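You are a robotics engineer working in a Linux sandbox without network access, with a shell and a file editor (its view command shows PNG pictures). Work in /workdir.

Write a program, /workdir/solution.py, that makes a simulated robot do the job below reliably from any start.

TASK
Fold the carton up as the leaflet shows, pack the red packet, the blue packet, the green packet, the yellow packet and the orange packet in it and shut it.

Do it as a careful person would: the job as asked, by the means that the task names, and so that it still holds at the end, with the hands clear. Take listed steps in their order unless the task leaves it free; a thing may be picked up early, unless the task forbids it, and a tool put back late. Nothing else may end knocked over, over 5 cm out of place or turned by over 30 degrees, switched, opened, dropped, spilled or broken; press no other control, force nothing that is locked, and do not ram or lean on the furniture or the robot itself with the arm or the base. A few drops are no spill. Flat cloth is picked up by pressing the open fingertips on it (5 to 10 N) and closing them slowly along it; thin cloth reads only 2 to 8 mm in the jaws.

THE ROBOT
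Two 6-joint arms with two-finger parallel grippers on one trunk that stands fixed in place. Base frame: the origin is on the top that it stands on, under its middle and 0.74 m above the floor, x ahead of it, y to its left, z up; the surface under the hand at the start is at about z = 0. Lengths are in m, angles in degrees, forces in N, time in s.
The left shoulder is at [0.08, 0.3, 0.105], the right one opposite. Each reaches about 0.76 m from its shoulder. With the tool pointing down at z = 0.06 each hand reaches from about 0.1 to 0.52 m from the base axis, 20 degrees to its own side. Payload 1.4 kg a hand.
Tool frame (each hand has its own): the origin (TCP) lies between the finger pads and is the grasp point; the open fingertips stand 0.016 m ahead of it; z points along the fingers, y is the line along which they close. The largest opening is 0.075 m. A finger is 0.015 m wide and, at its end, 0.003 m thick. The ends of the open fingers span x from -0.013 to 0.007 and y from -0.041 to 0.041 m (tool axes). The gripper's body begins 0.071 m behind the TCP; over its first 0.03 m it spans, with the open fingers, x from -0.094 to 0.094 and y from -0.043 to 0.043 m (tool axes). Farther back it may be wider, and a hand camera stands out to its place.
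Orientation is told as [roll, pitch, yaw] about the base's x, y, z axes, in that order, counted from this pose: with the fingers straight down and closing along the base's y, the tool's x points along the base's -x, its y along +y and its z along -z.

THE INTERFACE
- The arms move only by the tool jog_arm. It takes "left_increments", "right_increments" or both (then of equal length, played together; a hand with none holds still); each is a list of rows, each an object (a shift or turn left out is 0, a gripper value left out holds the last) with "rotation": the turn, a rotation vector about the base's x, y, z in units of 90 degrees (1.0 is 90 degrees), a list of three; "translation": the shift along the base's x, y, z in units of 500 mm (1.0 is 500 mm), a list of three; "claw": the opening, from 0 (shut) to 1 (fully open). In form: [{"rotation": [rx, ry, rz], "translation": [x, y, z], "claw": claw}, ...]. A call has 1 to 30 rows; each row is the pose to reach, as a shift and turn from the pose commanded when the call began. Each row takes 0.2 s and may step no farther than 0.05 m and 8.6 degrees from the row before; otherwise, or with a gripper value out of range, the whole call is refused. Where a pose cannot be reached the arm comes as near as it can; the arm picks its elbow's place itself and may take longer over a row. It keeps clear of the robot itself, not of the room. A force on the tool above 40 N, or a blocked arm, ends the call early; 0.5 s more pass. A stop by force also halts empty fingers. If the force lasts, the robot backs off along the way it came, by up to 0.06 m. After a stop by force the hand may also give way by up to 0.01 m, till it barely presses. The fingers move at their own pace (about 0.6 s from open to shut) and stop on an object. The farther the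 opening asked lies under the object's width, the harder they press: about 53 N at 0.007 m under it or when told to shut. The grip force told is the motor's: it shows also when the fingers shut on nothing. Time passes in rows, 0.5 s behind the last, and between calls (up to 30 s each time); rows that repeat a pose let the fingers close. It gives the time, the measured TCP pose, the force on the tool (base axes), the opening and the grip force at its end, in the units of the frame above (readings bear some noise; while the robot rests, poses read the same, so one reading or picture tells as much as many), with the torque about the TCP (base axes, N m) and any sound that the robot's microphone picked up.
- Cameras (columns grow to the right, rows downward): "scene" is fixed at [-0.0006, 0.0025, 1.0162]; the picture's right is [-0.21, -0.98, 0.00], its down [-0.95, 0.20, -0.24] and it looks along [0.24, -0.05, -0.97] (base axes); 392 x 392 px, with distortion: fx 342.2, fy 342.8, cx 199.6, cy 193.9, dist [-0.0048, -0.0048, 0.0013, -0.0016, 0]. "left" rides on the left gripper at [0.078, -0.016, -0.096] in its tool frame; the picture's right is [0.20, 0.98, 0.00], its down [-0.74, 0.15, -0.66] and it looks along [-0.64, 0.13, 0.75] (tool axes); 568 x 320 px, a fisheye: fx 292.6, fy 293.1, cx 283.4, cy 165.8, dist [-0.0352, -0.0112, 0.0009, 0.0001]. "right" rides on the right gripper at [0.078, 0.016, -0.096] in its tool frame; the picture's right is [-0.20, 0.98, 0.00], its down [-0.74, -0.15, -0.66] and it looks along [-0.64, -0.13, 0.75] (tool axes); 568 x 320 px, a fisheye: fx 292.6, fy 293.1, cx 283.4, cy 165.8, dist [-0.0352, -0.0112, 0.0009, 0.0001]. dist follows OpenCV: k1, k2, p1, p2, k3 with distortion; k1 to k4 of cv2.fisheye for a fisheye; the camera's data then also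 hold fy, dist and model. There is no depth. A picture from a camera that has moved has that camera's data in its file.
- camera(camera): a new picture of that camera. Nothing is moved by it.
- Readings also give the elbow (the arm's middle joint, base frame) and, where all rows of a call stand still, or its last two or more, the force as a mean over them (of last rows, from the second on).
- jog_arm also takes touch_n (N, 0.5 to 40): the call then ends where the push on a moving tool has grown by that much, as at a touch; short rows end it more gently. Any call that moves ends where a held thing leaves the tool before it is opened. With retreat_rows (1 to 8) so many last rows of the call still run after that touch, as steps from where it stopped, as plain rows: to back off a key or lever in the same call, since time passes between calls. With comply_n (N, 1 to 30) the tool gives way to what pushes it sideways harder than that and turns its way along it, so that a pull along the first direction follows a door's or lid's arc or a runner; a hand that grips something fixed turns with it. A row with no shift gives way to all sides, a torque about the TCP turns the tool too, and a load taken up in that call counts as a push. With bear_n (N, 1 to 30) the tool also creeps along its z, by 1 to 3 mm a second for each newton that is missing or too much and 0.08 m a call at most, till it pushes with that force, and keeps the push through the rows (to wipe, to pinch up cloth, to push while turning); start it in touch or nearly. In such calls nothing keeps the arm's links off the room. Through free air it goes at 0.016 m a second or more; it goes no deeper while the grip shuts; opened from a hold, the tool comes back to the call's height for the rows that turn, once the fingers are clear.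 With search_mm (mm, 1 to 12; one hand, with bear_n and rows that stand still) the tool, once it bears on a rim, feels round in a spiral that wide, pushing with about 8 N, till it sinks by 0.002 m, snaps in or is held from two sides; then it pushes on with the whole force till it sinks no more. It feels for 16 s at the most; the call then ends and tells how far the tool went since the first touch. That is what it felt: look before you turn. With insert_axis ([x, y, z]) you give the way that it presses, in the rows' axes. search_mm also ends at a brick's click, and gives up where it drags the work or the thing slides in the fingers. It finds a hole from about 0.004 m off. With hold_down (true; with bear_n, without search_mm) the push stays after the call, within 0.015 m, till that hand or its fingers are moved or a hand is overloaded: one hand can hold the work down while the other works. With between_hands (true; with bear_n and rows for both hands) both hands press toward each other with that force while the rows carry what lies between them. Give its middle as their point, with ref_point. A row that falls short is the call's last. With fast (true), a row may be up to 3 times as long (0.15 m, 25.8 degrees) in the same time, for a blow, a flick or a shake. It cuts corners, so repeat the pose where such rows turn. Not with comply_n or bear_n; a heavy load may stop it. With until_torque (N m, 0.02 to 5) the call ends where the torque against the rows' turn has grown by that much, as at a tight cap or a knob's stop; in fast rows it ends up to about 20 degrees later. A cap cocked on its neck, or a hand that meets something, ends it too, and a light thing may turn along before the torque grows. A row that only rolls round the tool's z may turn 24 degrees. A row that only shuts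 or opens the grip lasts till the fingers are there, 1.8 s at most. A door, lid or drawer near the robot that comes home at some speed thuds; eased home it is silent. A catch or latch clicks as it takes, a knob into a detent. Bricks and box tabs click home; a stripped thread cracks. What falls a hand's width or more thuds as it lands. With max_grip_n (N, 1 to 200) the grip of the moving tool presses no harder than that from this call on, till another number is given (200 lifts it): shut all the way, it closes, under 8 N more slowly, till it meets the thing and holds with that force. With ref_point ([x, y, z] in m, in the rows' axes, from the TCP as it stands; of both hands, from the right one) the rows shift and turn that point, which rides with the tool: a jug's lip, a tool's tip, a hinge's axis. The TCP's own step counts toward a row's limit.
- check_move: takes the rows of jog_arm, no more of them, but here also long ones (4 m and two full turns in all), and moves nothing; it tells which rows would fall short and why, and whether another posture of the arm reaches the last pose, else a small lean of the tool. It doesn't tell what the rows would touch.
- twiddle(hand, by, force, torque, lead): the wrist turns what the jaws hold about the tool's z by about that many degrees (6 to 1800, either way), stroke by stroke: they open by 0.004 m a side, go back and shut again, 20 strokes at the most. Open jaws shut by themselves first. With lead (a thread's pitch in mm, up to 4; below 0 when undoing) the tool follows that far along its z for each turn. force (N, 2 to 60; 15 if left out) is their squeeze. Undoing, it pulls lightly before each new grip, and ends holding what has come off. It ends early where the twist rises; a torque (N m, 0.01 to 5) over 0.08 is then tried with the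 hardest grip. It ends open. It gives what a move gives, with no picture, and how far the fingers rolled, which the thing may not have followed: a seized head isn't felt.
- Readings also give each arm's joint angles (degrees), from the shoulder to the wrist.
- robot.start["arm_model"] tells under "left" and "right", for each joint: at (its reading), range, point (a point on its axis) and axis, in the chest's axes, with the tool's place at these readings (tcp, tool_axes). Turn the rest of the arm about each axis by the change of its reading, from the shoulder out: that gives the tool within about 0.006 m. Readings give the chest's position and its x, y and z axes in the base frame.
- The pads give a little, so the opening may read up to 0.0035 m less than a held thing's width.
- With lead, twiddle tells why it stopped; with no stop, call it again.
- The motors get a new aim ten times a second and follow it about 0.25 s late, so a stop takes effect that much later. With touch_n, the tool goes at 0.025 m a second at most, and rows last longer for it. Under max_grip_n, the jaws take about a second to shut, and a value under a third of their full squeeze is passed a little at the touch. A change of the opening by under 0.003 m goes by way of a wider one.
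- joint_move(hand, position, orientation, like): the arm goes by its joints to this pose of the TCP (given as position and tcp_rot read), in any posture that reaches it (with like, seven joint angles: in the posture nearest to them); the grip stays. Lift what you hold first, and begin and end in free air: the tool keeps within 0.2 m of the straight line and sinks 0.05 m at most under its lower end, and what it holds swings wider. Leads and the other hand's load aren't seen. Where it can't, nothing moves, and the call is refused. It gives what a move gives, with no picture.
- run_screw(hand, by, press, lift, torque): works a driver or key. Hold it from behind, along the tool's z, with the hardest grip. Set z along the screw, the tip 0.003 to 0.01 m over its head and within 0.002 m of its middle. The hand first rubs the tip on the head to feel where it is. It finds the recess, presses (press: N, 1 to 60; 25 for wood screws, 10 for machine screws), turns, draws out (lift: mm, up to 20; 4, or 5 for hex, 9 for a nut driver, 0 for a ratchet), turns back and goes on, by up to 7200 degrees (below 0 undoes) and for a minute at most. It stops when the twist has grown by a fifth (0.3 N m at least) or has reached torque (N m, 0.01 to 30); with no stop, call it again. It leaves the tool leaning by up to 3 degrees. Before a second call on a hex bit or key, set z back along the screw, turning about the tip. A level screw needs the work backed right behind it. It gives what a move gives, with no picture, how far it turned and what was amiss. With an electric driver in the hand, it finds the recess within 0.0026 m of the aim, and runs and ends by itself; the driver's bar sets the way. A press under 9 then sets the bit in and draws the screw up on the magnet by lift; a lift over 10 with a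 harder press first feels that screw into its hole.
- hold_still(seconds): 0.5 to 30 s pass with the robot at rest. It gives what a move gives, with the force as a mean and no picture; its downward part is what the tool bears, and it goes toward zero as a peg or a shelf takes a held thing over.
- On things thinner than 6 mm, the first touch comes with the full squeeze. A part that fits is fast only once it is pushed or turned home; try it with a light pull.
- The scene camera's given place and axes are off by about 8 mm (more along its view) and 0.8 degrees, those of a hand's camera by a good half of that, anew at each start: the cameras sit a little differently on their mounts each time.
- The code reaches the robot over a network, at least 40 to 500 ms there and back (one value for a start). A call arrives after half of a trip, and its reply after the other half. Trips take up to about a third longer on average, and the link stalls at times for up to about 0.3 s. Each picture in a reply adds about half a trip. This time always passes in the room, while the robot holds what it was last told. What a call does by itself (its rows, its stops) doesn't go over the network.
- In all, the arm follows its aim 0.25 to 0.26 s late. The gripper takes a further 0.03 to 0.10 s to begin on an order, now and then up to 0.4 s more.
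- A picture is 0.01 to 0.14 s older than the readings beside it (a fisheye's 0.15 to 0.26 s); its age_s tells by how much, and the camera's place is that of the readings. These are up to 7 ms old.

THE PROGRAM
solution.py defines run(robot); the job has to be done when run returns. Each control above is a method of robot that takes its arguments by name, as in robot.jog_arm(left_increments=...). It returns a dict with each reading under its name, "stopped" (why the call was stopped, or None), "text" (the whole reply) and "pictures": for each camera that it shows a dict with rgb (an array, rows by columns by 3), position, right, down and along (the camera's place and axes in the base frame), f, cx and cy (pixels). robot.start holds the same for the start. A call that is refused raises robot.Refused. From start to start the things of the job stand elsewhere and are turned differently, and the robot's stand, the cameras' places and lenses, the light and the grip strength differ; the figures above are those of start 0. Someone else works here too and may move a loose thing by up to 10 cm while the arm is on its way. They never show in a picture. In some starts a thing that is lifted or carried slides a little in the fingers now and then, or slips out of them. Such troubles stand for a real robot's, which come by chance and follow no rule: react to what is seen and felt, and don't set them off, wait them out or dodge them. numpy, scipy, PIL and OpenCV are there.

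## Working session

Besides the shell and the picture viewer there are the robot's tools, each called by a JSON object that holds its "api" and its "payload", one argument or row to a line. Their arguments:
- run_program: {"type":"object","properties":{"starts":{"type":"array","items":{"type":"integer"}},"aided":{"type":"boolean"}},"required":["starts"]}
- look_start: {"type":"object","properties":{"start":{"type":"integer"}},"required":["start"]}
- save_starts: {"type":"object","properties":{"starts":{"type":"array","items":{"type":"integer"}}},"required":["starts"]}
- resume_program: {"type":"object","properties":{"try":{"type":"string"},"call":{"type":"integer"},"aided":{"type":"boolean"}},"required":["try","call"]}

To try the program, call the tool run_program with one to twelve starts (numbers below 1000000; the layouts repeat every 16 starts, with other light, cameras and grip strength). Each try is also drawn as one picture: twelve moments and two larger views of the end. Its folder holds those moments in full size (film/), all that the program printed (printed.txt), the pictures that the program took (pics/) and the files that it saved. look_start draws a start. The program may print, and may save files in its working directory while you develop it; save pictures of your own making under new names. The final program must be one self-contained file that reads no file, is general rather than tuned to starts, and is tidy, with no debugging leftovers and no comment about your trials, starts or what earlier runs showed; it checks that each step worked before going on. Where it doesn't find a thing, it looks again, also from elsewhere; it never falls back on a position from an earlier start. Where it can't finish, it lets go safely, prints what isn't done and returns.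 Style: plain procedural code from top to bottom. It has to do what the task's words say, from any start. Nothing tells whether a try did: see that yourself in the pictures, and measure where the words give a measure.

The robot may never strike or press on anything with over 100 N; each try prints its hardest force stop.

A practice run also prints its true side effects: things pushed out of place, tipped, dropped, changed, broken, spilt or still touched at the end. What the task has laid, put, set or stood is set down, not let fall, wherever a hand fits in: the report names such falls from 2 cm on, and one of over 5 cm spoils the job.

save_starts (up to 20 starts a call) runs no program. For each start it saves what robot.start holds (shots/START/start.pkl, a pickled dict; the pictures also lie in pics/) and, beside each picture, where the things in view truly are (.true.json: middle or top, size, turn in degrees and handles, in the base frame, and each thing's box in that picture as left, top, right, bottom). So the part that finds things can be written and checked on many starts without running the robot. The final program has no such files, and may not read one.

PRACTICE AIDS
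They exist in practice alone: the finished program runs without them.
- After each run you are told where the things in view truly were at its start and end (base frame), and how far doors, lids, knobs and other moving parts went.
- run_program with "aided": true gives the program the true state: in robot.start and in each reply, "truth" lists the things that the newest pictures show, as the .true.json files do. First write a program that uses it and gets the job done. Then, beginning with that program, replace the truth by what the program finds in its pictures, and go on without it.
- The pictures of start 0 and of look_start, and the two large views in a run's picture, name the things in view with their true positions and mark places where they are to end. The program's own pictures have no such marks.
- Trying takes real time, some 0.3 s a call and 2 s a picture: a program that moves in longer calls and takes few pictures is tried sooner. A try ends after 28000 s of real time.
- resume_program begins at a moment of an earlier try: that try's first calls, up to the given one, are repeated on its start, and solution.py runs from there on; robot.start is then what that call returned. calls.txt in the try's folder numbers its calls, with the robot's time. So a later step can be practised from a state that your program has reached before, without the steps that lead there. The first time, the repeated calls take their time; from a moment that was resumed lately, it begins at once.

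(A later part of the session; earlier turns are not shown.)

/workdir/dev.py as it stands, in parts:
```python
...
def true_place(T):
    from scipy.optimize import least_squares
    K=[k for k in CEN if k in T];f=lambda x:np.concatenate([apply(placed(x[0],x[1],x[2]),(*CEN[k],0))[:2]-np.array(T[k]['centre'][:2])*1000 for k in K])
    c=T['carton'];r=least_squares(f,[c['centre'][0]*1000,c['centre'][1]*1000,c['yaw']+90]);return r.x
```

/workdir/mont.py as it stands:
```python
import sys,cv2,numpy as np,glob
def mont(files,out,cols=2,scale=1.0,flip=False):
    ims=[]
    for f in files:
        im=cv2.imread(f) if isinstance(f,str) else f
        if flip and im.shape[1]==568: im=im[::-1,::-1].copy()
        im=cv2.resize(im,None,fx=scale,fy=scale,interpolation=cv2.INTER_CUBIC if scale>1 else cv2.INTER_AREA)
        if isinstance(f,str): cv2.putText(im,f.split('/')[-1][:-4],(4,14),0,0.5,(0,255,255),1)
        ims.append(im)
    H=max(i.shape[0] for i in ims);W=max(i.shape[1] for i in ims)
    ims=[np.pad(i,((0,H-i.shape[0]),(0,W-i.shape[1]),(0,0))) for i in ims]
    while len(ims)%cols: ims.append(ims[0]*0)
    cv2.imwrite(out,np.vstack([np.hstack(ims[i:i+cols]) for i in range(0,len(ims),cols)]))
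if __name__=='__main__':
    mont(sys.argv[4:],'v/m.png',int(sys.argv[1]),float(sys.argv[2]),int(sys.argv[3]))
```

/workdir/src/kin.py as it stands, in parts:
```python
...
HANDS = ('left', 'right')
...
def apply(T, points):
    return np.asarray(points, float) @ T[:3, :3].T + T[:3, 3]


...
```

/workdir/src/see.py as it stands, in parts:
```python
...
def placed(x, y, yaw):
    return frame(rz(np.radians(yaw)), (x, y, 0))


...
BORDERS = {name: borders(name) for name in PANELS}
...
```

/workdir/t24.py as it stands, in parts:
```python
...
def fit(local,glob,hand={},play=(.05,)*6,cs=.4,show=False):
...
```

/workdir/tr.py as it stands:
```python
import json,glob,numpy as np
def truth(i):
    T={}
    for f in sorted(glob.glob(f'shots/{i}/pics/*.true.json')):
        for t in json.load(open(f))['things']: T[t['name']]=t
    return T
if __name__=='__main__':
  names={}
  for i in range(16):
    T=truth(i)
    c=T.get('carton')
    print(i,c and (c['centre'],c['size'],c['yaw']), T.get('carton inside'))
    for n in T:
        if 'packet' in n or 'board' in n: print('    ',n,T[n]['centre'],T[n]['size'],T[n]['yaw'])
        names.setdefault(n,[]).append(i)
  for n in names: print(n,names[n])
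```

```bash
cd /workdir && cat > t25.py <<'E'
from t24 import *
S=dict(L=dict(off=1.2,mt=.4,mr=.5),G={},H={});P=dict(play=(.08,)*6,cs=.5)
cand=dict(mt=2,mr=.5,base=2,tilt=.3,link=2,twist=.3,flex=.5,gsign=.3,way=.2,gain=.5,sin2=.3)
for it in range(7):
    R=[]
    for k,v in cand.items():
        for w in 'LGH':
            T={a:dict(b) for a,b in S.items()};T[w][k]=v;R.append((fit(*T.values(),**P),w,k,T))
    R.sort(key=lambda r:r[0]);print([(int(r[0]),r[1],r[2]) for r in R[:6]]);S=R[0][3]
fit(*S.values(),**P,show=True)
E
python3 t25.py
```

```text
[(1502, 'L', 'sin2'), (1593, 'L', 'gain'), (1907, 'H', 'sin2'), (2047, 'G', 'gain'), (2060, 'H', 'gain'), (2121, 'L', 'way')]
[(1034, 'L', 'base'), (1259, 'L', 'way'), (1264, 'G', 'mt'), (1270, 'H', 'mt'), (1274, 'L', 'mt'), (1291, 'G', 'flex')]
[(790, 'G', 'mt'), (798, 'H', 'mt'), (824, 'G', 'flex'), (829, 'G', 'way'), (840, 'H', 'way'), (850, 'L', 'mt')]
[(655, 'G', 'gain'), (663, 'H', 'sin2'), (664, 'H', 'gain'), (676, 'G', 'way'), (685, 'H', 'way'), (706, 'L', 'way')]
[(568, 'L', 'twist'), (575, 'H', 'twist'), (580, 'H', 'tilt'), (590, 'G', 'link'), (591, 'G', 'tilt'), (598, 'H', 'link')]
[(502, 'H', 'tilt'), (504, 'G', 'tilt'), (514, 'G', 'way'), (522, 'H', 'way'), (530, 'L', 'tilt'), (530, 'G', 'link')]
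[(457, 'G', 'way'), (465, 'H', 'way'), (470, 'G', 'link'), (473, 'H', 'twist'), (475, 'G', 'base'), (475, 'H', 'base')]
ev 457 chi 0.92 rms [0.88 0.69 0.87 0.18 0.16 0.18]
    ('mt',) [-1.    0.14 -2.78]
    ('gain',) [-1.16 -0.01  0.25  0.26 -1.08 -0.6 ]
    ('way',) [-0.07 -0.03 -0.02 -0.16 -0.14 -0.09]
    ('tilt', 'left') [-0.22 -1.  ]
    ('tilt', 'right') [ 0.17 -0.79]
    local off [ 0.14  0.83  0.24 -0.04 -0.2   0.54] [0.57 0.49 0.39 1.4  1.02 2.04]
    local mt [-0.    0.   -0.01] [0.3  0.23 0.1 ]
    local mr [0.08 0.1  0.09] [0.17 0.23 0.42]
    local sin2 [ 0.03 -0.    0.02 -0.08 -0.03  0.09 -0.03  0.04  0.05  0.04 -0.02 -0.02] [0.19 0.14 0.14 0.08 0.23 0.19 0.23 0.1  0.11 0.14 0.17 0.22]
    local base [ 1.74  0.12 -1.32] [5.41 2.3  0.99]
    local twist [ 0.03 -0.08  0.03] [0.26 0.32 0.43]
```

```bash
cd /workdir && cat > t26.py <<'E'
from t24 import *
fit(dict(off=1.2,mt=.4,mr=.5,base=4,twist=.3,sin2=.2),dict(mt=2,gain=.5,way=.2),{},play=(.08,)*6,cs=.5,show=True)
for s in range(1,11): print(s,fit.x['base',s,'left'],fit.x['base',s,'right'],fit.x['off',s,'left'],fit.x['off',s,'right'],truth(s)['carton']['centre'],truth(s)['carton']['yaw']+90)
fit(dict(off=1.2,mt=.4,mr=.5),dict(mt=2),{},play=(.08,)*6,cs=.5,show=True)
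R=fit.R.reshape(10,14,6);print(np.c_[R.mean(0),R.std(0)])
E
python3 t26.py
```

```text
ev 444 chi 0.99 rms [1.   0.65 0.96 0.2  0.16 0.2 ]
    ('mt',) [-1.2   0.19 -5.38]
    ('gain',) [-1.27 -0.34  0.4   0.81 -0.53 -0.71]
    ('way',) [-0.07 -0.03 -0.07 -0.22 -0.15 -0.02]
    local off [ 0.17  0.2   0.28 -0.11 -0.15  0.58] [0.53 0.37 0.57 1.4  1.12 2.07]
    local mt [-0.    0.   -0.01] [0.31 0.22 0.11]
    local mr [0.08 0.01 0.1 ] [0.21 0.23 0.43]
    local base [ 1.16  0.   -3.28] [6.61 2.62 1.89]
    local twist [ 0.   -0.09  0.02] [0.31 0.33 0.41]
    local sin2 [ 0.    0.    0.03 -0.03  0.    0.05 -0.03 -0.02  0.05  0.   -0.01 -0.01] [0.11 0.09 0.08 0.04 0.2  0.16 0.17 0.05 0.06 0.07 0.1  0.21]
1 [ 9.97  1.12 -1.38] [-0.38  0.5  -2.28] [0.05 0.55 0.93 1.32 0.64 0.57] [ 0.6  -0.17  0.22 -1.01 -0.55  0.3 ] [0.185, -0.067, 0.002] -5.0
2 [-6.61 -1.27 -3.38] [-3.22 -2.26 -6.76] [ 0.01  0.23 -0.12 -1.4   1.6   0.48] [-0.14 -0.21 -0.29 -0.58  0.39  1.34] [0.186, -0.055, 0.002] 13.0
3 [ 2.8  -2.26 -3.58] [ 6.54 -0.85 -2.83] [-0.19  0.33  0.11  0.28  1.6   3.3 ] [-0.39  0.61  0.38  1.57 -0.9   1.86] [0.185, 0.024, 0.002] 12.0
4 [ 6.71  0.89 -1.08] [-4.71 -3.45 -3.4 ] [0.74 0.65 0.7  1.21 0.02 1.28] [ 0.14 -0.34  0.54 -1.78  0.73  2.13] [0.143, -0.053, 0.002] -1.0
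5 [-7.   -0.83 -0.03] [-1.19  1.33 -4.09] [-0.44  0.32  0.02 -2.    1.02  3.86] [ 0.44 -0.18  0.16 -0.96 -1.47 -0.52] [0.155, -0.106, 0.002] -12.0
6 [-12.28  -2.09  -3.09] [ 9.85  9.26 -3.03] [-0.25 -0.04 -0.09 -2.8   1.8  -0.55] [ 0.49 -0.63  1.88 -0.05 -1.89 -5.79] [0.171, -0.059, 0.002] -4.0
7 [ 0.39 -0.3  -1.84] [11.87 -1.62 -4.06] [ 0.66  0.56  0.12 -0.24 -0.86  2.85] [-0.04  0.7   0.14  2.4  -0.78  1.4 ] [0.213, -0.088, 0.002] 34.0
8 [ 5.12  1.85 -3.83] [-2.16 -0.78 -3.5 ] [ 1.29 -0.1   0.6   0.96 -1.73 -2.22] [-0.49  0.32  0.26 -0.78  0.48 -1.28] [0.154, 0.001, 0.002] -9.0
9 [ 5.09  1.34 -8.13] [ 0.32  0.28 -3.59] [ 1.07  0.57 -0.85  1.81 -1.45  0.89] [-0.68  0.18  0.22 -0.22 -0.18 -0.01] [0.186, 0.096, 0.002] -30.0
10 [-6.98  1.76 -5.24] [ 9.15 -2.58 -0.49] [ 0.61  0.02 -0.4  -1.31 -0.2  -0.03] [-0.05  0.58  1.13  1.42 -1.27  1.67] [0.19, 0.017, 0.002] 13.0
ev 2805 chi 2.64 rms [1.66 1.97 1.64 0.33 0.29 0.54]
    ('mt',) [-3.29 -0.1  -3.67]
    local off [ 0.02 -0.05  0.94 -0.51 -0.29  0.46] [0.85 0.84 0.67 1.56 1.19 2.61]
    local mt [-0.01 -0.   -0.01] [0.73 0.97 0.82]
    local mr [0.03 0.1  0.08] [0.34 0.29 0.98]
[[-0.92 -0.    0.64 -0.27 -0.12 -0.15  1.97  0.36  1.47  0.17  0.24  0.24]
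 [-0.26  1.23 -0.64  0.03 -0.07  0.42  1.46  1.4   0.41  0.15  0.18  0.18]
 [ 0.8  -0.66  1.45 -0.22  0.02  0.45  1.33  1.47  0.78  0.21  0.14  0.29]
 [-0.87  0.06  0.26  0.16 -0.04 -0.7   1.16  2.45  1.05  0.11  0.33  0.32]
 [-0.07  0.27 -0.83  0.25 -0.29 -0.55  1.03  0.6   0.77  0.34  0.47  0.54]
 [ 0.34 -1.17 -1.1  -0.38 -0.18 -0.2   2.07  1.42  0.77  0.25  0.23  0.3 ]
 [ 0.95  1.58 -0.92  0.26  0.06  0.37  2.11  2.1   1.9   0.23  0.27  0.19]
 [-0.16 -0.43 -0.31  0.3  -0.21  0.03  1.15  0.69  0.86  0.21  0.1   0.13]
 [ 0.31 -1.85 -0.49  0.18  0.07 -0.28  1.38  1.47  1.    0.19  0.12  0.19]
 [ 0.44  1.07  1.71  0.17 -0.   -0.56  1.15  1.18  1.99  0.23  0.24  0.29]
 [-0.69  0.43  0.23 -0.15  0.11  0.75  0.77  2.29  1.95  0.21  0.27  0.36]
 [-0.35 -0.26  0.14 -0.27 -0.17  0.62  1.46  0.92  1.1   0.34  0.44  0.31]
 [ 0.41  2.1  -0.64  0.21 -0.08  0.34  1.27  1.25  0.96  0.28  0.22  0.27]
 [ 1.68 -2.52 -1.83 -0.1   0.15 -0.17  1.92  1.97  2.16  0.36  0.18  0.26]]
```

```bash
cd /workdir && cat > t25.py <<'E'
from t24 import *
for o in O:
    F=o['F'];J=o['J'];F['offrot']=J*np.array([0,0,0,1,1,1])[:,None];F['wrot']=np.eye(6)[:,3:];F['sin1']=np.hstack([J*np.sin(o['q']),J*np.cos(o['q'])]);F['sin3']=np.hstack([J*np.sin(3*o['q']),J*np.cos(3*o['q'])])
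S=dict(L=dict(off=1.5,mt=.4,mr=.5),G=dict(mt=2),H={});P=dict(play=(.08,)*6,cs=.5)
cand=dict(mt=6,mr=.5,base=6,tilt=.4,link=3,twist=.5,flex=.5,gsign=.3,way=.2,gain=.7,sin2=.3,sin1=.6,sin3=.3,offrot=1.5,wrot=1.5)
if __name__=='__main__':
  for it in range(6):
    R=[]
    for k,v in cand.items():
        for w in 'LG':
            T={a:dict(b) for a,b in S.items()};T[w][k]=v;R.append((fit(*T.values(),**P),w,k,T))
    R.sort(key=lambda r:r[0]);print([(int(r[0]),r[1],r[2]) for r in R[:8]]);S=R[0][3]
  fit(*S.values(),**P,show=True)
E
python3 t25.py
```

```text
[(1205, 'L', 'sin1'), (1257, 'L', 'sin2'), (1260, 'L', 'gain'), (1411, 'L', 'base'), (1644, 'L', 'sin3'), (1812, 'G', 'gain'), (1850, 'L', 'way'), (1861, 'G', 'sin1')]
[(648, 'L', 'base'), (904, 'L', 'offrot'), (993, 'L', 'wrot'), (997, 'L', 'twist'), (1014, 'L', 'link'), (1061, 'L', 'way'), (1092, 'G', 'base'), (1109, 'G', 'link')]
[(563, 'G', 'way'), (565, 'L', 'twist'), (565, 'G', 'gain'), (583, 'G', 'flex'), (590, 'G', 'sin1'), (593, 'G', 'gsign'), (597, 'L', 'way'), (603, 'G', 'tilt')]
[(474, 'L', 'twist'), (485, 'G', 'tilt'), (508, 'G', 'gsign'), (508, 'L', 'tilt'), (526, 'L', 'gsign'), (526, 'G', 'gain'), (528, 'G', 'flex'), (532, 'G', 'sin3')]
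[(404, 'G', 'tilt'), (427, 'L', 'tilt'), (429, 'G', 'gain'), (443, 'G', 'sin3'), (444, 'G', 'sin1'), (444, 'G', 'gsign'), (454, 'G', 'flex'), (456, 'G', 'sin2')]
[(357, 'G', 'gain'), (375, 'G', 'sin1'), (376, 'G', 'sin3'), (380, 'G', 'flex'), (386, 'G', 'gsign'), (386, 'G', 'sin2'), (399, 'G', 'base'), (399, 'G', 'link')]
ev 358 chi 0.84 rms [0.85 0.64 0.85 0.17 0.13 0.17]
    ('mt',) [-0.68  0.15 -3.21]
    ('way',) [-0.09 -0.04  0.   -0.09 -0.18 -0.09]
    ('tilt',) [ 0.04 -1.06]
    ('gain',) [-1.16  0.01 -0.01 -0.21 -1.07 -0.59]
    local off [ 0.19  0.71 -0.21  0.4  -0.16  0.56] [0.56 0.42 0.63 1.37 0.92 2.13]
    local mt [-0.    0.   -0.01] [0.34 0.18 0.09]
    local mr [0.06 0.1  0.06] [0.18 0.23 0.33]
    local sin1 [-0.02 -0.   -0.01  0.   -0.03  0.13 -0.05  0.1  -0.01  0.01 -0.03  0.02] [0.28 0.26 0.24 0.24 0.43 0.3  0.42 0.12 0.17 0.16 0.23 0.49]
    local base [ 2.47  0.04 -4.07] [6.58 3.14 2.7 ]
    local twist [ 0.01 -0.1   0.07] [0.43 0.34 0.6 ]
```

```bash
cd /workdir && cat > t27.py <<'E'
from t25 import *
from scipy.optimize import minimize
from scipy.linalg import block_diag
G=[[o for o in O if o['s']==s and o['h']==h] for s in range(1,11) for h in HANDS]
def study(names,gl):
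    A=[np.vstack([np.hstack([o['F'][k] for k in names]) for o in g]) for g in G];B=[np.vstack([np.hstack([o['F'][k][:,i] for k,i in gl.items()]) for o in g]) for g in G]
    Y=[np.concatenate([o['y'] for o in g]) for g in G];C=[block_diag(*[o['C'] for o in g]) for g in G];J=[block_diag(*[o['J'] for o in g]) for g in G]
    A,B,Y,C,J=map(np.array,(A,B,Y,C,J));n=A.shape[2];T=lambda X:X.transpose(0,2,1)
    p0=np.log(np.r_[np.concatenate([np.ones(O[0]['F'][k].shape[1])*{**cand,'off':1,'mt':.4}[k] for k in names]),[.1]*6,.4]);gp=np.concatenate([np.ones(len(i))*{**cand,'off':1,'mt':2}[k] for k,i in gl.items()])
    def f(p,full=False):
        s=np.exp(p);K=(A*s[:n]**2)@T(A)+(J*np.tile(s[n:n+6],7)**2)@T(J)+C*s[-1]**2;Ki=np.linalg.inv(K)
        H=(T(B)@Ki@B).sum(0)+np.diag(gp**-2);b=np.linalg.solve(H,(T(B)@Ki@Y[...,None]).sum(0)[:,0]);r=Y-B@b;a=(Ki@r[...,None])[...,0]
        if full: return s,b,np.array([[np.linalg.solve(k[6*i:6*i+6,6*i:6*i+6],x[6*i:6*i+6]) for i in range(7)] for k,x in zip(Ki,a)])
        return .5*((r*a).sum()+np.linalg.slogdet(K)[1].sum()+((b/gp)**2).sum()+np.linalg.slogdet(H*gp**2)[1]+((p-p0)**2).sum())
    r=minimize(f,p0,method='L-BFGS-B',options=dict(maxiter=25));s,b,L=f(r.x,True);print('ev %.0f'%r.fun,'LOO',L.std((0,1)),'play',s[n:]);i=0
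    for k in names: m=O[0]['F'][k].shape[1];print('  ',k,s[i:i+m],end='');i+=m
    print('\n   glob',list(gl),b)
al=list(range(6))
study(['off','mt','mr','base'],dict(mt=[0,2],off=[1,2,3],base=[0,2]))
study(['off','mt','mr','base','gain'],dict(mt=[0,2],off=[1,2,3],base=[0,2],gain=al))
study(['off','mt','mr','base','gain','twist'],dict(mt=[0,2],off=[1,2,3],base=[0,2],gain=al,tilt=[1]))
study(['off','mt','mr','base','gain','twist','tilt'],dict(mt=[0,2],off=[1,2,3],base=[0,2],gain=al,tilt=[1],way=al))
study(['off','mt','mr','base','sin1','twist','tilt','link'],dict(mt=[0,2],off=[1,2,3],base=[0,2],gain=al,tilt=[1],way=al,gsign=[0,1,2],flex=al[:5]))
E
python3 t27.py
```

```text
ev 405 LOO [1.3  1.46 1.23 0.41 0.22 0.62] play [0.14 0.18 0.11 0.22 0.18 0.61 0.53]
   off [0.49 0.17 0.4  1.57 1.19 2.48]   mt [0.38 0.76 0.26]   mr [0.32 0.18 0.6 ]   base [7.38 2.98 0.97]
   glob ['mt', 'off', 'base'] [-1.81 -5.   -0.53  0.73  0.22  3.46 -4.27]
ev 314 LOO [1.36 1.22 1.24 0.33 0.23 0.38] play [0.07 0.15 0.09 0.17 0.16 0.31 0.59]
   off [0.49 0.16 0.4  1.58 1.24 2.37]   mt [0.52 0.44 0.27]   mr [0.14 0.2  0.88]   base [7.34 2.39 1.03]   gain [0.13 0.16 0.11 0.29 0.24 0.23]
   glob ['mt', 'off', 'base', 'gain'] [-1.06 -6.74 -0.03 -0.34  0.66  1.91 -8.39 -1.26 -0.57 -0.18 -0.64 -0.59 -0.72]
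ev 242 LOO [1.22 1.09 1.15 0.27 0.21 0.35] play [0.09 0.11 0.06 0.11 0.15 0.25 0.54]
   off [0.46 0.21 0.38 1.58 1.12 2.35]   mt [0.58 0.46 0.26]   mr [0.14 0.22 0.87]   base [7.17 2.5  1.21]   gain [0.19 0.16 0.13 0.19 0.29 0.25]   twist [0.14 0.26 0.9 ]
   glob ['mt', 'off', 'base', 'gain', 'tilt'] [-0.57 -4.58  0.7  -0.63  0.78  2.24 -7.28 -1.45 -0.13 -0.15 -0.61 -1.24 -0.64 -0.95]
ev 216 LOO [1.22 1.   1.09 0.24 0.21 0.34] play [0.11 0.07 0.04 0.08 0.12 0.2  0.56]
   off [0.45 0.23 0.42 1.57 1.13 2.42]   mt [0.66 0.52 0.29]   mr [0.14 0.21 0.74]   base [7.23 2.65 1.27]   gain [0.24 0.14 0.14 0.16 0.34 0.27]   twist [0.16 0.3  0.89]   tilt [0.12 0.19]
   glob ['mt', 'off', 'base', 'gain', 'tilt', 'way'] [-0.76 -3.81  0.7  -0.56  0.82  2.49 -6.73 -1.1   0.07 -0.07 -0.23 -1.   -0.52 -1.08 -0.07 -0.06 -0.02 -0.11 -0.15 -0.12]
ev 223 LOO [1.25 1.01 1.09 0.24 0.2  0.32] play [0.11 0.07 0.04 0.09 0.11 0.14 0.56]
   off [0.34 0.21 0.42 1.56 0.71 2.43]   mt [0.67 0.55 0.29]   mr [0.15 0.2  0.68]   base [7.1  2.71 1.26]   sin1 [0.34 0.14 0.15 0.22 0.37 0.3  0.31 0.19 0.17 0.18 0.88 0.42]   twist [0.15 0.34 0.81]   tilt [0.12 0.22]   link [0.77 0.66 0.84 0.88]
   glob ['mt', 'off', 'base', 'gain', 'tilt', 'way', 'gsign', 'flex'] [-0.98 -3.08  0.24  0.31  0.87  2.75 -6.46 -0.72 -0.33 -0.05 -0.35 -0.79 -0.47 -1.05 -0.1  -0.05 -0.   -0.12 -0.19 -0.11  0.07 -0.12  0.24  0.06 -0.17  0.16  0.63 -0.  ]
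```

```bash
cd /workdir && sed -i '/^study/d' t27.py && cat >> t27.py <<'E'
study(['off','mt','mr','base','gain'],dict(off=[1,2,3],base=[0,2],gain=al))
study(['off','mt','mr','base','gain','twist'],dict(off=[1,2,3],base=[0,2],gain=al,tilt=[1]))
study(['off','mt','mr','base','gain','twist'],dict(off=[1,2,3],gain=al,flex=al[:5],gsign=[0,1,2]))
E
python3 t27.py
```

```text
ev 356 LOO [1.42 1.25 1.24 0.33 0.23 0.38] play [0.08 0.16 0.07 0.17 0.15 0.3  0.6 ]
   off [0.51 0.16 0.46 1.6  1.24 2.36]   mt [1.08 0.46 6.62]   mr [0.14 0.21 0.87]   base [7.46 2.31 1.78]   gain [0.17 0.16 0.12 0.28 0.23 0.23]
   glob ['off', 'base', 'gain'] [-0.   -0.29  0.59  2.18 -8.07 -1.28 -0.65 -0.26 -0.68 -0.63 -0.73]
ev 272 LOO [1.28 1.11 1.16 0.28 0.21 0.34] play [0.08 0.11 0.05 0.1  0.15 0.23 0.55]
   off [0.46 0.22 0.44 1.6  1.13 2.35]   mt [0.85 0.43 3.81]   mr [0.16 0.22 0.83]   base [7.28 2.52 1.99]   gain [0.26 0.16 0.12 0.19 0.3  0.26]   twist [0.14 0.24 0.95]
   glob ['off', 'base', 'gain', 'tilt'] [ 0.8  -0.6   0.72  2.3  -6.06 -1.45 -0.1  -0.14 -0.67 -1.38 -0.64 -1.05]
ev 337 LOO [1.37 1.26 1.27 0.33 0.23 0.32] play [0.07 0.16 0.06 0.11 0.17 0.23 0.6 ]
   off [0.49 0.18 0.39 1.64 1.23 2.3 ]   mt [0.79 0.49 4.52]   mr [0.14 0.3  0.92]   base [7.49 2.27 2.69]   gain [0.25 0.16 0.12 0.21 0.25 0.26]   twist [0.21 0.29 0.66]
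   glob ['off', 'gain', 'flex', 'gsign'] [ 0.05  0.39 -0.35 -0.91 -0.42 -0.09 -0.12  0.   -0.62 -0.01  0.06  0.28  1.7   0.03 -0.16 -0.04  0.25]
```

```bash
cd /workdir && for r in 004 005 006 007; do echo "== $r"; head -c 1700 runs/${r}_start0/printed.txt | cut -c1-230 | head -9; done; python3 t16.py 2>&1 | head -20 | cut -c1-200
```

```text
== 004
== 005
left 5 real 2.2 dq [  0.7 -40.6  25.3  -9.7   1.1   0.9] err [-0.5  0.5 -1.2  1.5 -0.9 -0.6] [-2.3 -5.2  2.9] [1.6, 0.2, 3.2] None
left 14 real 4.5 dq [100.  -0.   0.   0.  -0.   0.] err [-0.3  0.2 -0.8  0.8  0.2 -0.4] [ 1.1 -0.7  2.6] [0.0, 2.4, 2.7] None
left 14 real 5.5 dq [ -2.7 -19.1  39.3 -45.8  25.1 -15. ] err [ 0.6  0.9 -1.1  1.4 -1.1  0.7] [-0.3 -0.4 -0.4] [-1.7, 3.0, 1.2] None
right 14 real 5.5 dq [ 49.9 -60.5  67.1 -57.8  23.9 -16.1] err [-0.4  0.5 -1.1  1.9 -1.3  1.3] [ 3.  -3.9  0. ] [2.3, 0.5, 2.3] None
left 4 real 1.8 dq [ 1.8 -3.   1.8 -3.2 -2.   3. ] err [-0.9  1.1 -1.2  1.2  0.8 -0.8] [2.2 1.7 1. ] [0.7, 2.8, 2.3] None
right 4 real 1.8 dq [ 1.8 -3.   1.8 -3.2 -2.   3. ] err [-0.7  0.7 -1.2  1.8  0.5 -0.9] [ 1.7 -2.1  0.9] [3.1, 0.5, 3.2] None
left 4 real 2.4 dq [-3.6  5.9 -3.5  6.4  4.  -6. ] err [ 0.3 -0.1  1.1 -1.4 -1.   0.6] [ 1.   0.9 -4.7] [-2.2, -3.1, -1.8] None
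right 4 real 2.4 dq [-3.6  5.9 -3.5  6.4  4.  -6. ] err [ 0.4 -0.7  1.5 -1.  -1.   0.7] [-1.  -1.8 -5.2] [-2.9, -1.0, -2.4] None
left 7 real 2.5 dq [ 3.5 -5.2  5.2 -8.3 -6.2  6.5] err [-0.4  0.9 -1.1  1.1  0.8 -0.7] [0.  0.7 0.9] [1.6, 3.7, 1.7] None
== 006
== 007
1 [[0.503, 0.291], [0.452, -0.126], [0.643, -0.149], [0.694, 0.268]]
2 [[0.488, 0.117], [0.473, -0.303], [0.666, -0.309], [0.681, 0.111]]
8 [[0.555, 0.339], [0.475, -0.074], [0.665, -0.111], [0.745, 0.302]]
9 [[0.491, 0.457], [0.55, 0.041], [0.741, 0.067], [0.682, 0.483]]
10 [[0.443, 0.309], [0.559, -0.094], [0.745, -0.041], [0.629, 0.362]]
11 [[0.533, 0.061], [0.555, -0.359], [0.747, -0.349], [0.725, 0.071]]
12 [[0.503, 0.179], [0.43, -0.235], [0.621, -0.269], [0.694, 0.145]]
14 [[0.468, 0.332], [0.541, -0.082], [0.732, -0.048], [0.659, 0.366]]
{'left order board': {'name': 'left order board', 'centre': [0.314, 0.255, 0.005], 'size': [0.17, 0.22, 0.009], 'yaw': 77.0, 'tilt': 0, 'foot_top_z': [0.0, 0.009], 'box': [66, 159, 129, 231]}}head: cannot open 'runs/004_start0/printed.txt' for reading: No such file or directory
```

```bash
cd /workdir && for r in 006 007; do echo "== $r"; cut -c1-250 runs/${r}_start0/notes.txt | head -9; done; cat > t28.py <<'E'
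from dev import *
ims=[]
for s in range(16):
    T=truth(s);im=np.full((300,400,3),255,np.uint8);px=lambda P:np.c_[200-P[:,1]*400,260-P[:,0]*400].round().astype(np.int32)
    for k,t in T.items():
        if re.search('board|packet|leaflet|tub',k) and 'size' in t and 'centre' in t:
            a,b=np.array(t['size'][:2])/2;cv2.polylines(im,[px(apply(placed(*t['centre'][:2],t['yaw']),[(a,b,0),(a,-b,0),(-a,-b,0),(-a,b,0)]))],1,(0,0,200) if 'packet' in k else (0,0,0))
    p=true_place(T)
    for B,c in ((placed(p[0]/1000,p[1]/1000,p[2]),(0,150,200)),(placed(.18,-.03,0),(255,150,0)),(placed(.23,-.01,-90),(0,200,0))):
        for st,_,_ in BORDERS.values(): cv2.polylines(im,[px(apply(B,st/1000))],1,c)
    cv2.circle(im,(200,260),19,0);[cv2.polylines(im,[px(np.array([(.023,y-.1),(.097,y-.1),(.097,y+.1),(.023,y+.1)]))],1,0) for y in (.3,-.3)]
    cv2.putText(im,str(s),(4,14),0,.5,0);ims.append(im)
mont(ims,'v/m.png',4)
E
python3 t28.py
```

```text
== 006
1 above box [0.17, -0.045, 0.002] -29.0 0  | l [ 29.3 114.2  14.2] e[-1.1 -0.4 -0.8] f[0 0 3] w0 | r [  28.4 -116.6   13.4] e[-2.2 -0.6 -1.6] f[-1 -1  1] w0
2 pressed box [0.17, -0.045, 0.002] -29.0 0  | l [ 23.4 115.6   5.3] e[-5.5  3.7  0.3] f[-1  0 14] w0 | r [  28.4 -119.6    7.5] e[-3.7 -3.3  2.5] f[-4  0 15] w0
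3 dragged box [0.203, -0.035, 0.002] -11.0 0  | l [ 24.9 116.7  44.2] e[ 4.7 -0.2  4.2] f[ 1  0 -2] w0 | r [  61.9 -103.5   43.7] e[-1.   6.6  3.7] f[-1  0 -2] w0
   ! 5 jog_arm right hand out of reach, approached as far as the arm can: row 9 (row 9: the arm would meet the robot's body; short by 0.01 m and 2.0 degrees)
7 above box [0.203, -0.035, 0.002] -11.0 0  | l [ -0.4 121.5  60.1] e[-0.1 -0.   0. ] f[0 0 0] w75 | r [  7.1 -67.2  16. ] e[0. 0. 0.] f[1 0 0] w0
7 settled box [0.203, -0.035, 0.002] -11.0 0  | l [ -0.4 121.5  60.1] e[-0.1 -0.   0. ] f[0 0 0] w75 | r [  7.1 -67.2  16. ] e[0. 0. 0.] f[1 0 0] w0
   ! 8 jog_arm right hand out of reach, approached as far as the arm can: row 1 (row 1: the arm would meet the robot's body; short by 0.026 m and 4.0 degrees)
10 down box [0.203, -0.035, 0.002] -11.0 0  | l [ -3.6 122.2  38.3] e[0. 0. 0.] f[-1  0  0] w75 | r [  7.  -67.5  15.7] e[0. 0. 0.] f[ 0 -1  0] w0
13 in box [0.204, -0.036, 0.002] -11.0 0  | l [  2.8 107.4  26.4] e[ 3.1 -4.9  3.4] f[0 4 5] w75 | r [  5.8 -66.7  15.7] e[-0.1 -0.   0. ] f[ 0  0 -1] w0
== 007
1 above box [0.17, -0.045, 0.002] -29.0 0  | l [ -2.2 115.1  14.3] e[-1.9  1.1 -0.7] f[0 1 3] w0 | r [  26.6 -117.1   13.5] e[-4.  -0.2 -1.5] f[ 0 -1  1] w60
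2 pressed box [0.17, -0.045, 0.002] -29.0 0  | l [ -5.  115.    7.1] e[-4.4  2.4  2.1] f[-2  1  9] w0 | r [  27.2 -116.4    5.4] e[-3.1  0.1  2.4] f[-1  1 10] w60
3 dragged box [0.183, -0.046, 0.002] -23.0 0  | l [ -5.5 117.5   7.7] e[-0.9 -0.8  2.7] f[ 3 -2  5] w0 | r [  34.4 -113.7    6. ] e[-6.3 -2.3  3. ] f[-6 -3  4] w60
4 dragged box [0.198, -0.044, 0.002] -16.0 0  | l [ -6.4 116.9   7.8] e[ 1.4 -1.5  2.8] f[ 3 -2  4] w0 | r [  38.  -113.8    5.5] e[-9.7 -3.7  2.5] f[-6 -3  5] w60
5 dragged box [0.214, -0.042, 0.002] -9.0 0  | l [ -8.6 116.6   8.2] e[ 3.7 -0.5  3.2] f[ 2 -2  4] w0 | r [  45.3 -113.3    5.3] e[-9.  -6.   2.3] f[-5 -2  5] w60
6 up box [0.214, -0.042, 0.002] -9.0 0  | l [ -8.  115.5  45.1] e[ 4.2 -1.6  3.1] f[ 1  1 -2] w0 | r [  53.1 -102.4   42.4] e[0.4 3.5 2.4] f[ 0  0 -2] w60
8 above box [0.214, -0.042, 0.002] -9.0 0  | l [ -0.9 120.   26.7] e[-0.8  0.6 -2.1] f[ 0 -1  2] w75 | r [ 28.6 -60.5  12.5] e[-1.5 -0.3  0.5] f[3 1 0] w0
11 settled box [0.214, -0.042, 0.002] -9.0 0  | l [ -2.3 119.2  30. ] e[-2.4 -0.   1.2] f[ 1  0 -2] w75 | r [ 30.4 -60.   13.6] e[ 0.4 -0.   1.6] f[ 0  2 -3] w0
12 down box [0.214, -0.042, 0.002] -9.0 0  | l [ -3.  119.7  20.3] e[-2.9  0.6  0.1] f[0 3 8] w75 | r [ 25.7 -65.7   5.7] e[-5.2 -4.9  0.7] f[-2 -1 22] w0
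```

View /workdir/v/m.png

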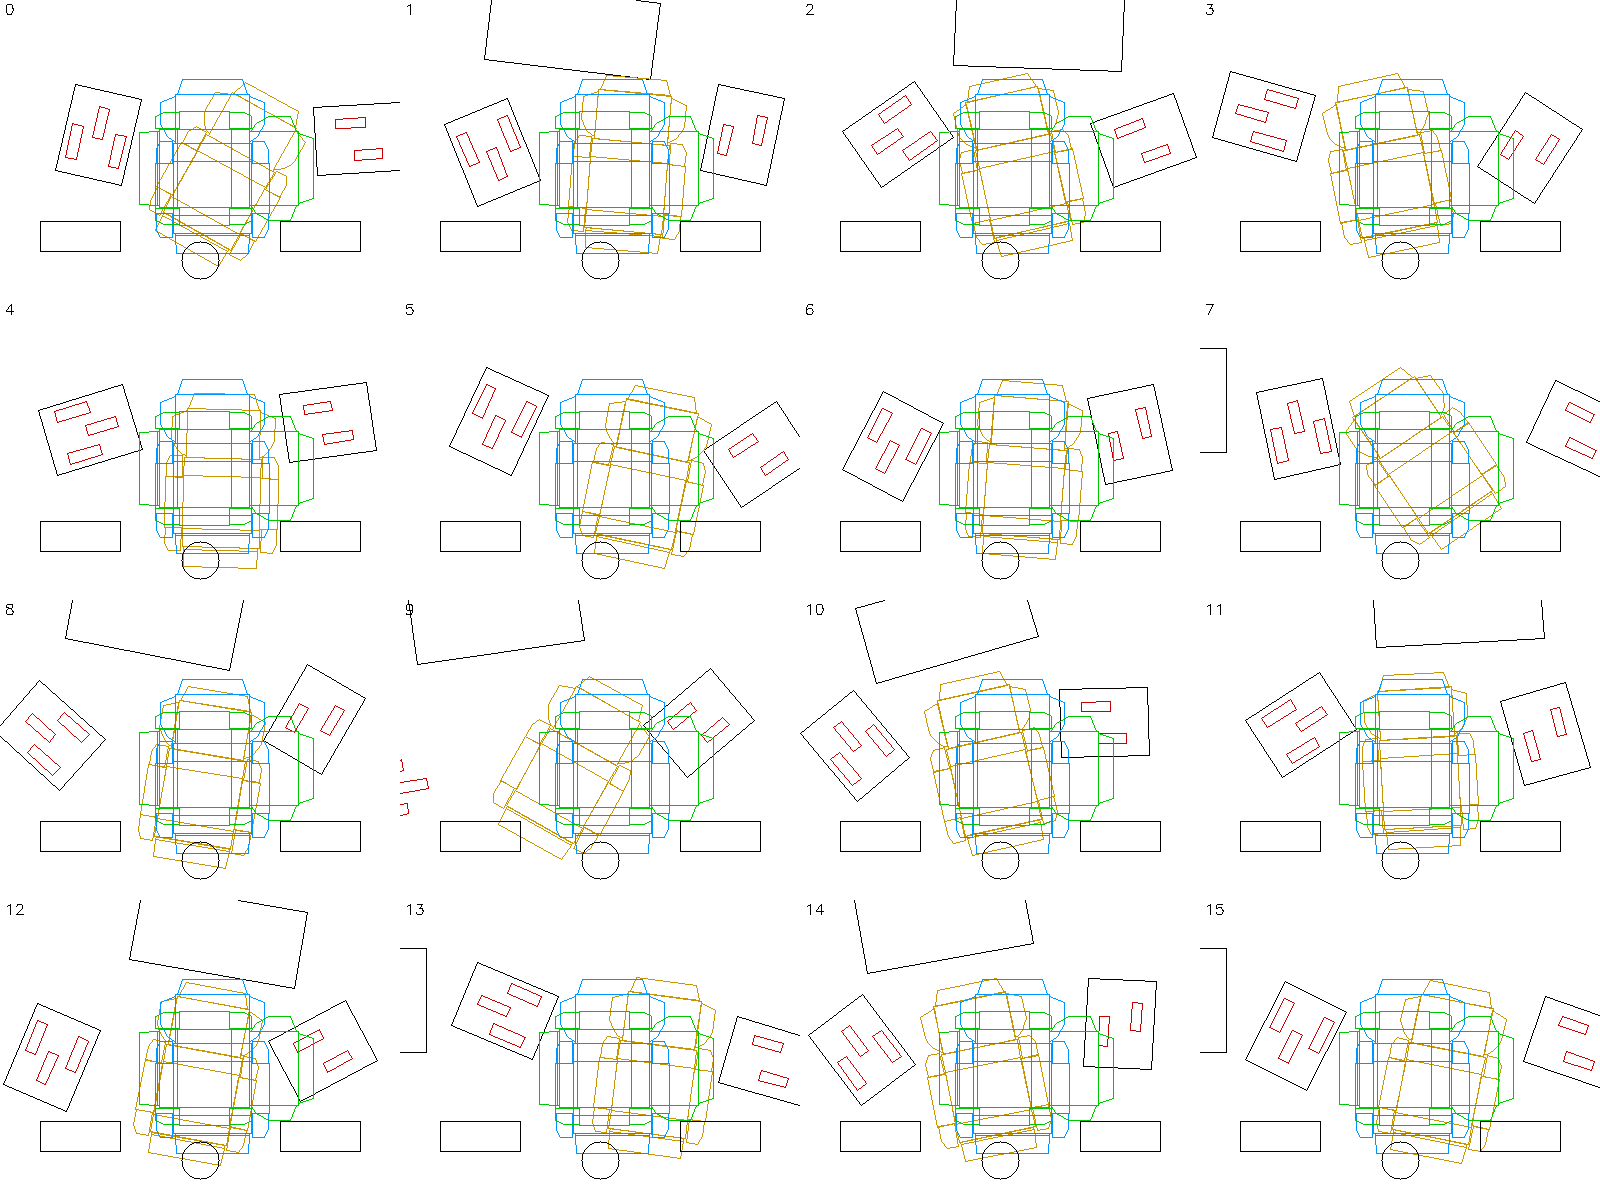

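```bash
cd /workdir && for r in 011 012; do echo "== $r"; grep -v '!' runs/${r}_start0/notes.txt | sed 's/| r .*//' | cut -c1-150 | head -14; done; sed -n 1,22p src/e5.py | cut -c1-220
```

```text
== 011
3 still box [0.214, -0.042, 0.002] -9.0 0 LS=6 | l [ -5.1 102.9  40.2] e[-0.   0.1 -0. ] f[0 0 0] w75 
4 free box [0.214, -0.042, 0.002] -9.0 0 LS=6 | l [ -1.  133.   43.8] e[-1.1 -0.3 -2. ] f[-1 -1  2] w75 
== 012
3 still box [0.214, -0.042, 0.002] -9.0 0 LS=6 | l [ -1.4 132.8  43.7] e[0. 0. 0.] f[0 0 0] w75 
4 free box [0.214, -0.042, 0.002] -9.0 0 LS=6 | l [ -0.7 121.5  36.1] e[-0.7  0.3 -0.4] f[-3  3 -1] w75 
5 in box [0.214, -0.042, 0.002] -9.0 0 LS=6 | l [ -0.8 120.4  23.9] e[ 1.1 12.1  0.4] f[-3 13 12] w75 
6 arc 15 box [0.214, -0.042, 0.002] -9.0 0 LS=11 | l [  0.4 107.7  32.9] e[0.4 0.4 0.3] f[ 0  5 -3] w75 
7 arc 30 box [0.214, -0.042, 0.003] -9.0 1 LS=17 RS=1 | l [  0.5 106.   40.2] e[ 0.9  2.8 -2.8] f[ 2  6 -5] w75 
8 arc 45 box [0.214, -0.042, 0.004] -9.0 1 LS=19 RS=1 | l [  0.5 104.6  44. ] e[ 1.8  8.2 -8. ] f[ 1  8 -4] w75 
9 arc 55 box [0.214, -0.042, 0.005] -9.0 2 B=1 LS=22 RS=2 | l [  0.6 102.7  47.1] e[ 2.6 12.  -9.6] f[ 1  8 -4] w75 
def main():
    still(); world['box']=true_box()
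    A=lambda z,roll=-1,y=72: at((0,y,z),0,-10,roll,-37.5)
    def P(T,n,m,**k):
        f=np.array([0,0,-n])-world['box'][:3,1]*2*(m>0); return pose(T,force=f,torque=np.cross(T[:3,1]*-.030,f)+world['box'][:3,0]*m,**k)
    move(left=[pose(A(15,25,68),1,rows=3),pose(A(30,0))]); say('free')
    for k,y in enumerate((68,)):
        move(left=[pose(A(12,-1,y)),pose(A(3,-1,y),rows=3),P(A(3,-1,y),10,0,rows=3),pose(claw=0),pose(rows=3)],options=dict(max_grip_n=10)); say('squeezed')
        for r in (12,24,30):
            move(left=P(A(3,r,y-2),10,.15,rows=2)); say('roll %d'%r)
        move(left=[pose(A(6,20,y),1,rows=3),pose(A(20,0,y))]); say('free'); still(3)
    a0=75; c,s=np.cos(np.radians(a0)),np.sin(np.radians(a0))
    G=at((0,96.5+15*c,1.5+15*s),0,-10,a0-90)
    move(left=[pose(G,0.2,rows=6)],options=dict(max_grip_n=200)); say('around')
    move(left=[pose(G,0,rows=2),pose(rows=2)]); say('grasp')
    for a in (90,108,124):
        ok=move(left=[pose(about(G,(0,96.5,1.5),(1,0,0),a-a0),force=(0,0,-3),torque=world['box'][:3,0]*.2)]); say('twist %d'%a); note(world['reply']['left_torque'])
        move(left=pose(claw=1,rows=4)); say('open'); still(3)
        move(left=pose(claw=0,rows=4)); say('shut')
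    still(30)
    move(left=[pose(claw=1,rows=4),pose(at((0,100,25),0,-10,0))]); say('open'); still(3); still(30)
    snap('left','right')
```

```bash
cd /workdir && for r in 008 009 010; do echo "== $r"; grep -v '!' runs/${r}_start0/notes.txt | sed 's/| r .*//; s/box \[[^]]*\] -9.0//' | cut -c1-150 | grep -E 'in|arc|off|still|down' | head -9; done
```

```text
== 008
5 in -8 6  0  | l [  2.2 100.4   6.1] e[ 1.5 -4.2 -0.2] f[-3  7  2] w75 
6 arc 5  0 LS=4 | l [  2.4 100.   10.1] e[ 1.7 -4.5 -0.6] f[ 0  6 -4] w75 
7 arc 12  0 LS=7 | l [  2.5 100.   13. ] e[ 1.9 -3.7 -3.1] f[ 1  6 -6] w75 
8 arc 25  1 LS=10 RS=1 | l [ 2.4 99.6 19.6] e[ 2.3 -0.9 -6.1] f[ 0  6 -5] w75 
== 009
7 in box [0.219, -0.033, 0.002] -8.0 0  | l [-1.9 99.6  4.8] e[ 0.6  4.8 -1.4] f[-2 10  2] w75 
8 arc 12 box [0.22, -0.035, 0.002] -8.0 0 LS=8 | l [-2.4 99.5 12.4] e[ 1.3  3.7 -2.2] f[ 1  7 -4] w75 
9 arc 25 box [0.22, -0.036, 0.002] -8.0 0  | l [11.4 65.2 35.1] e[ 10.7 -29.9  10.9] f[ 1  1 -2] w75 
10 arc 40 box [0.22, -0.036, 0.002] -8.0 0  | l [13.1 55.8 43.9] e[ 12.  -33.2   9.8] f[-1  1 -2] w75 
11 arc 55 box [0.22, -0.036, 0.002] -8.0 0  | l [ 7.8 50.3 46.7] e[  7.4 -29.4   4.6] f[-3  4 -1] w75 
15 off box [0.22, -0.036, 0.002] -8.0 0  | l [  3.1 101.1  35.3] e[ 5.5 -5.8 -3. ] f[ 2 -3  0] w75 
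16 still box [0.22, -0.036, 0.002] -8.0 0  | l [  2.9 101.4  35.3] e[ 5.3 -5.5 -3. ] f[ 3 -3  0] w75 
17 still box [0.22, -0.036, 0.002] -8.0 0  | l [  2.5 101.8  35.1] e[ 5.  -5.  -3.2] f[ 1 -3  0] w75 
18 still box [0.22, -0.036, 0.002] -8.0 0  | l [  1.6 102.6  35.2] e[ 4.2 -4.1 -3.1] f[ 1 -1  0] w75 
== 010
5 in  0  | l [ -3.5 100.5   6.4] e[ 1.8 -4.3 -0.6] f[-4  9  4] w75 
10 arc 25  0 LS=8 | l [ -5.2 105.6  32.5] e[ 0.3  2.2 -2.6] f[ 2  4 -5] w75 
11 arc 45  0 LS=20 | l [ -5.4 102.8  40.6] e[ 1.2  8.4 -7.4] f[ 1  7 -5] w75 
12 arc 65  0 LS=23 | l [ -4.9 100.5  41.4] e[  3.3  18.7 -15.5] f[ 1  9 -4] w75 
```

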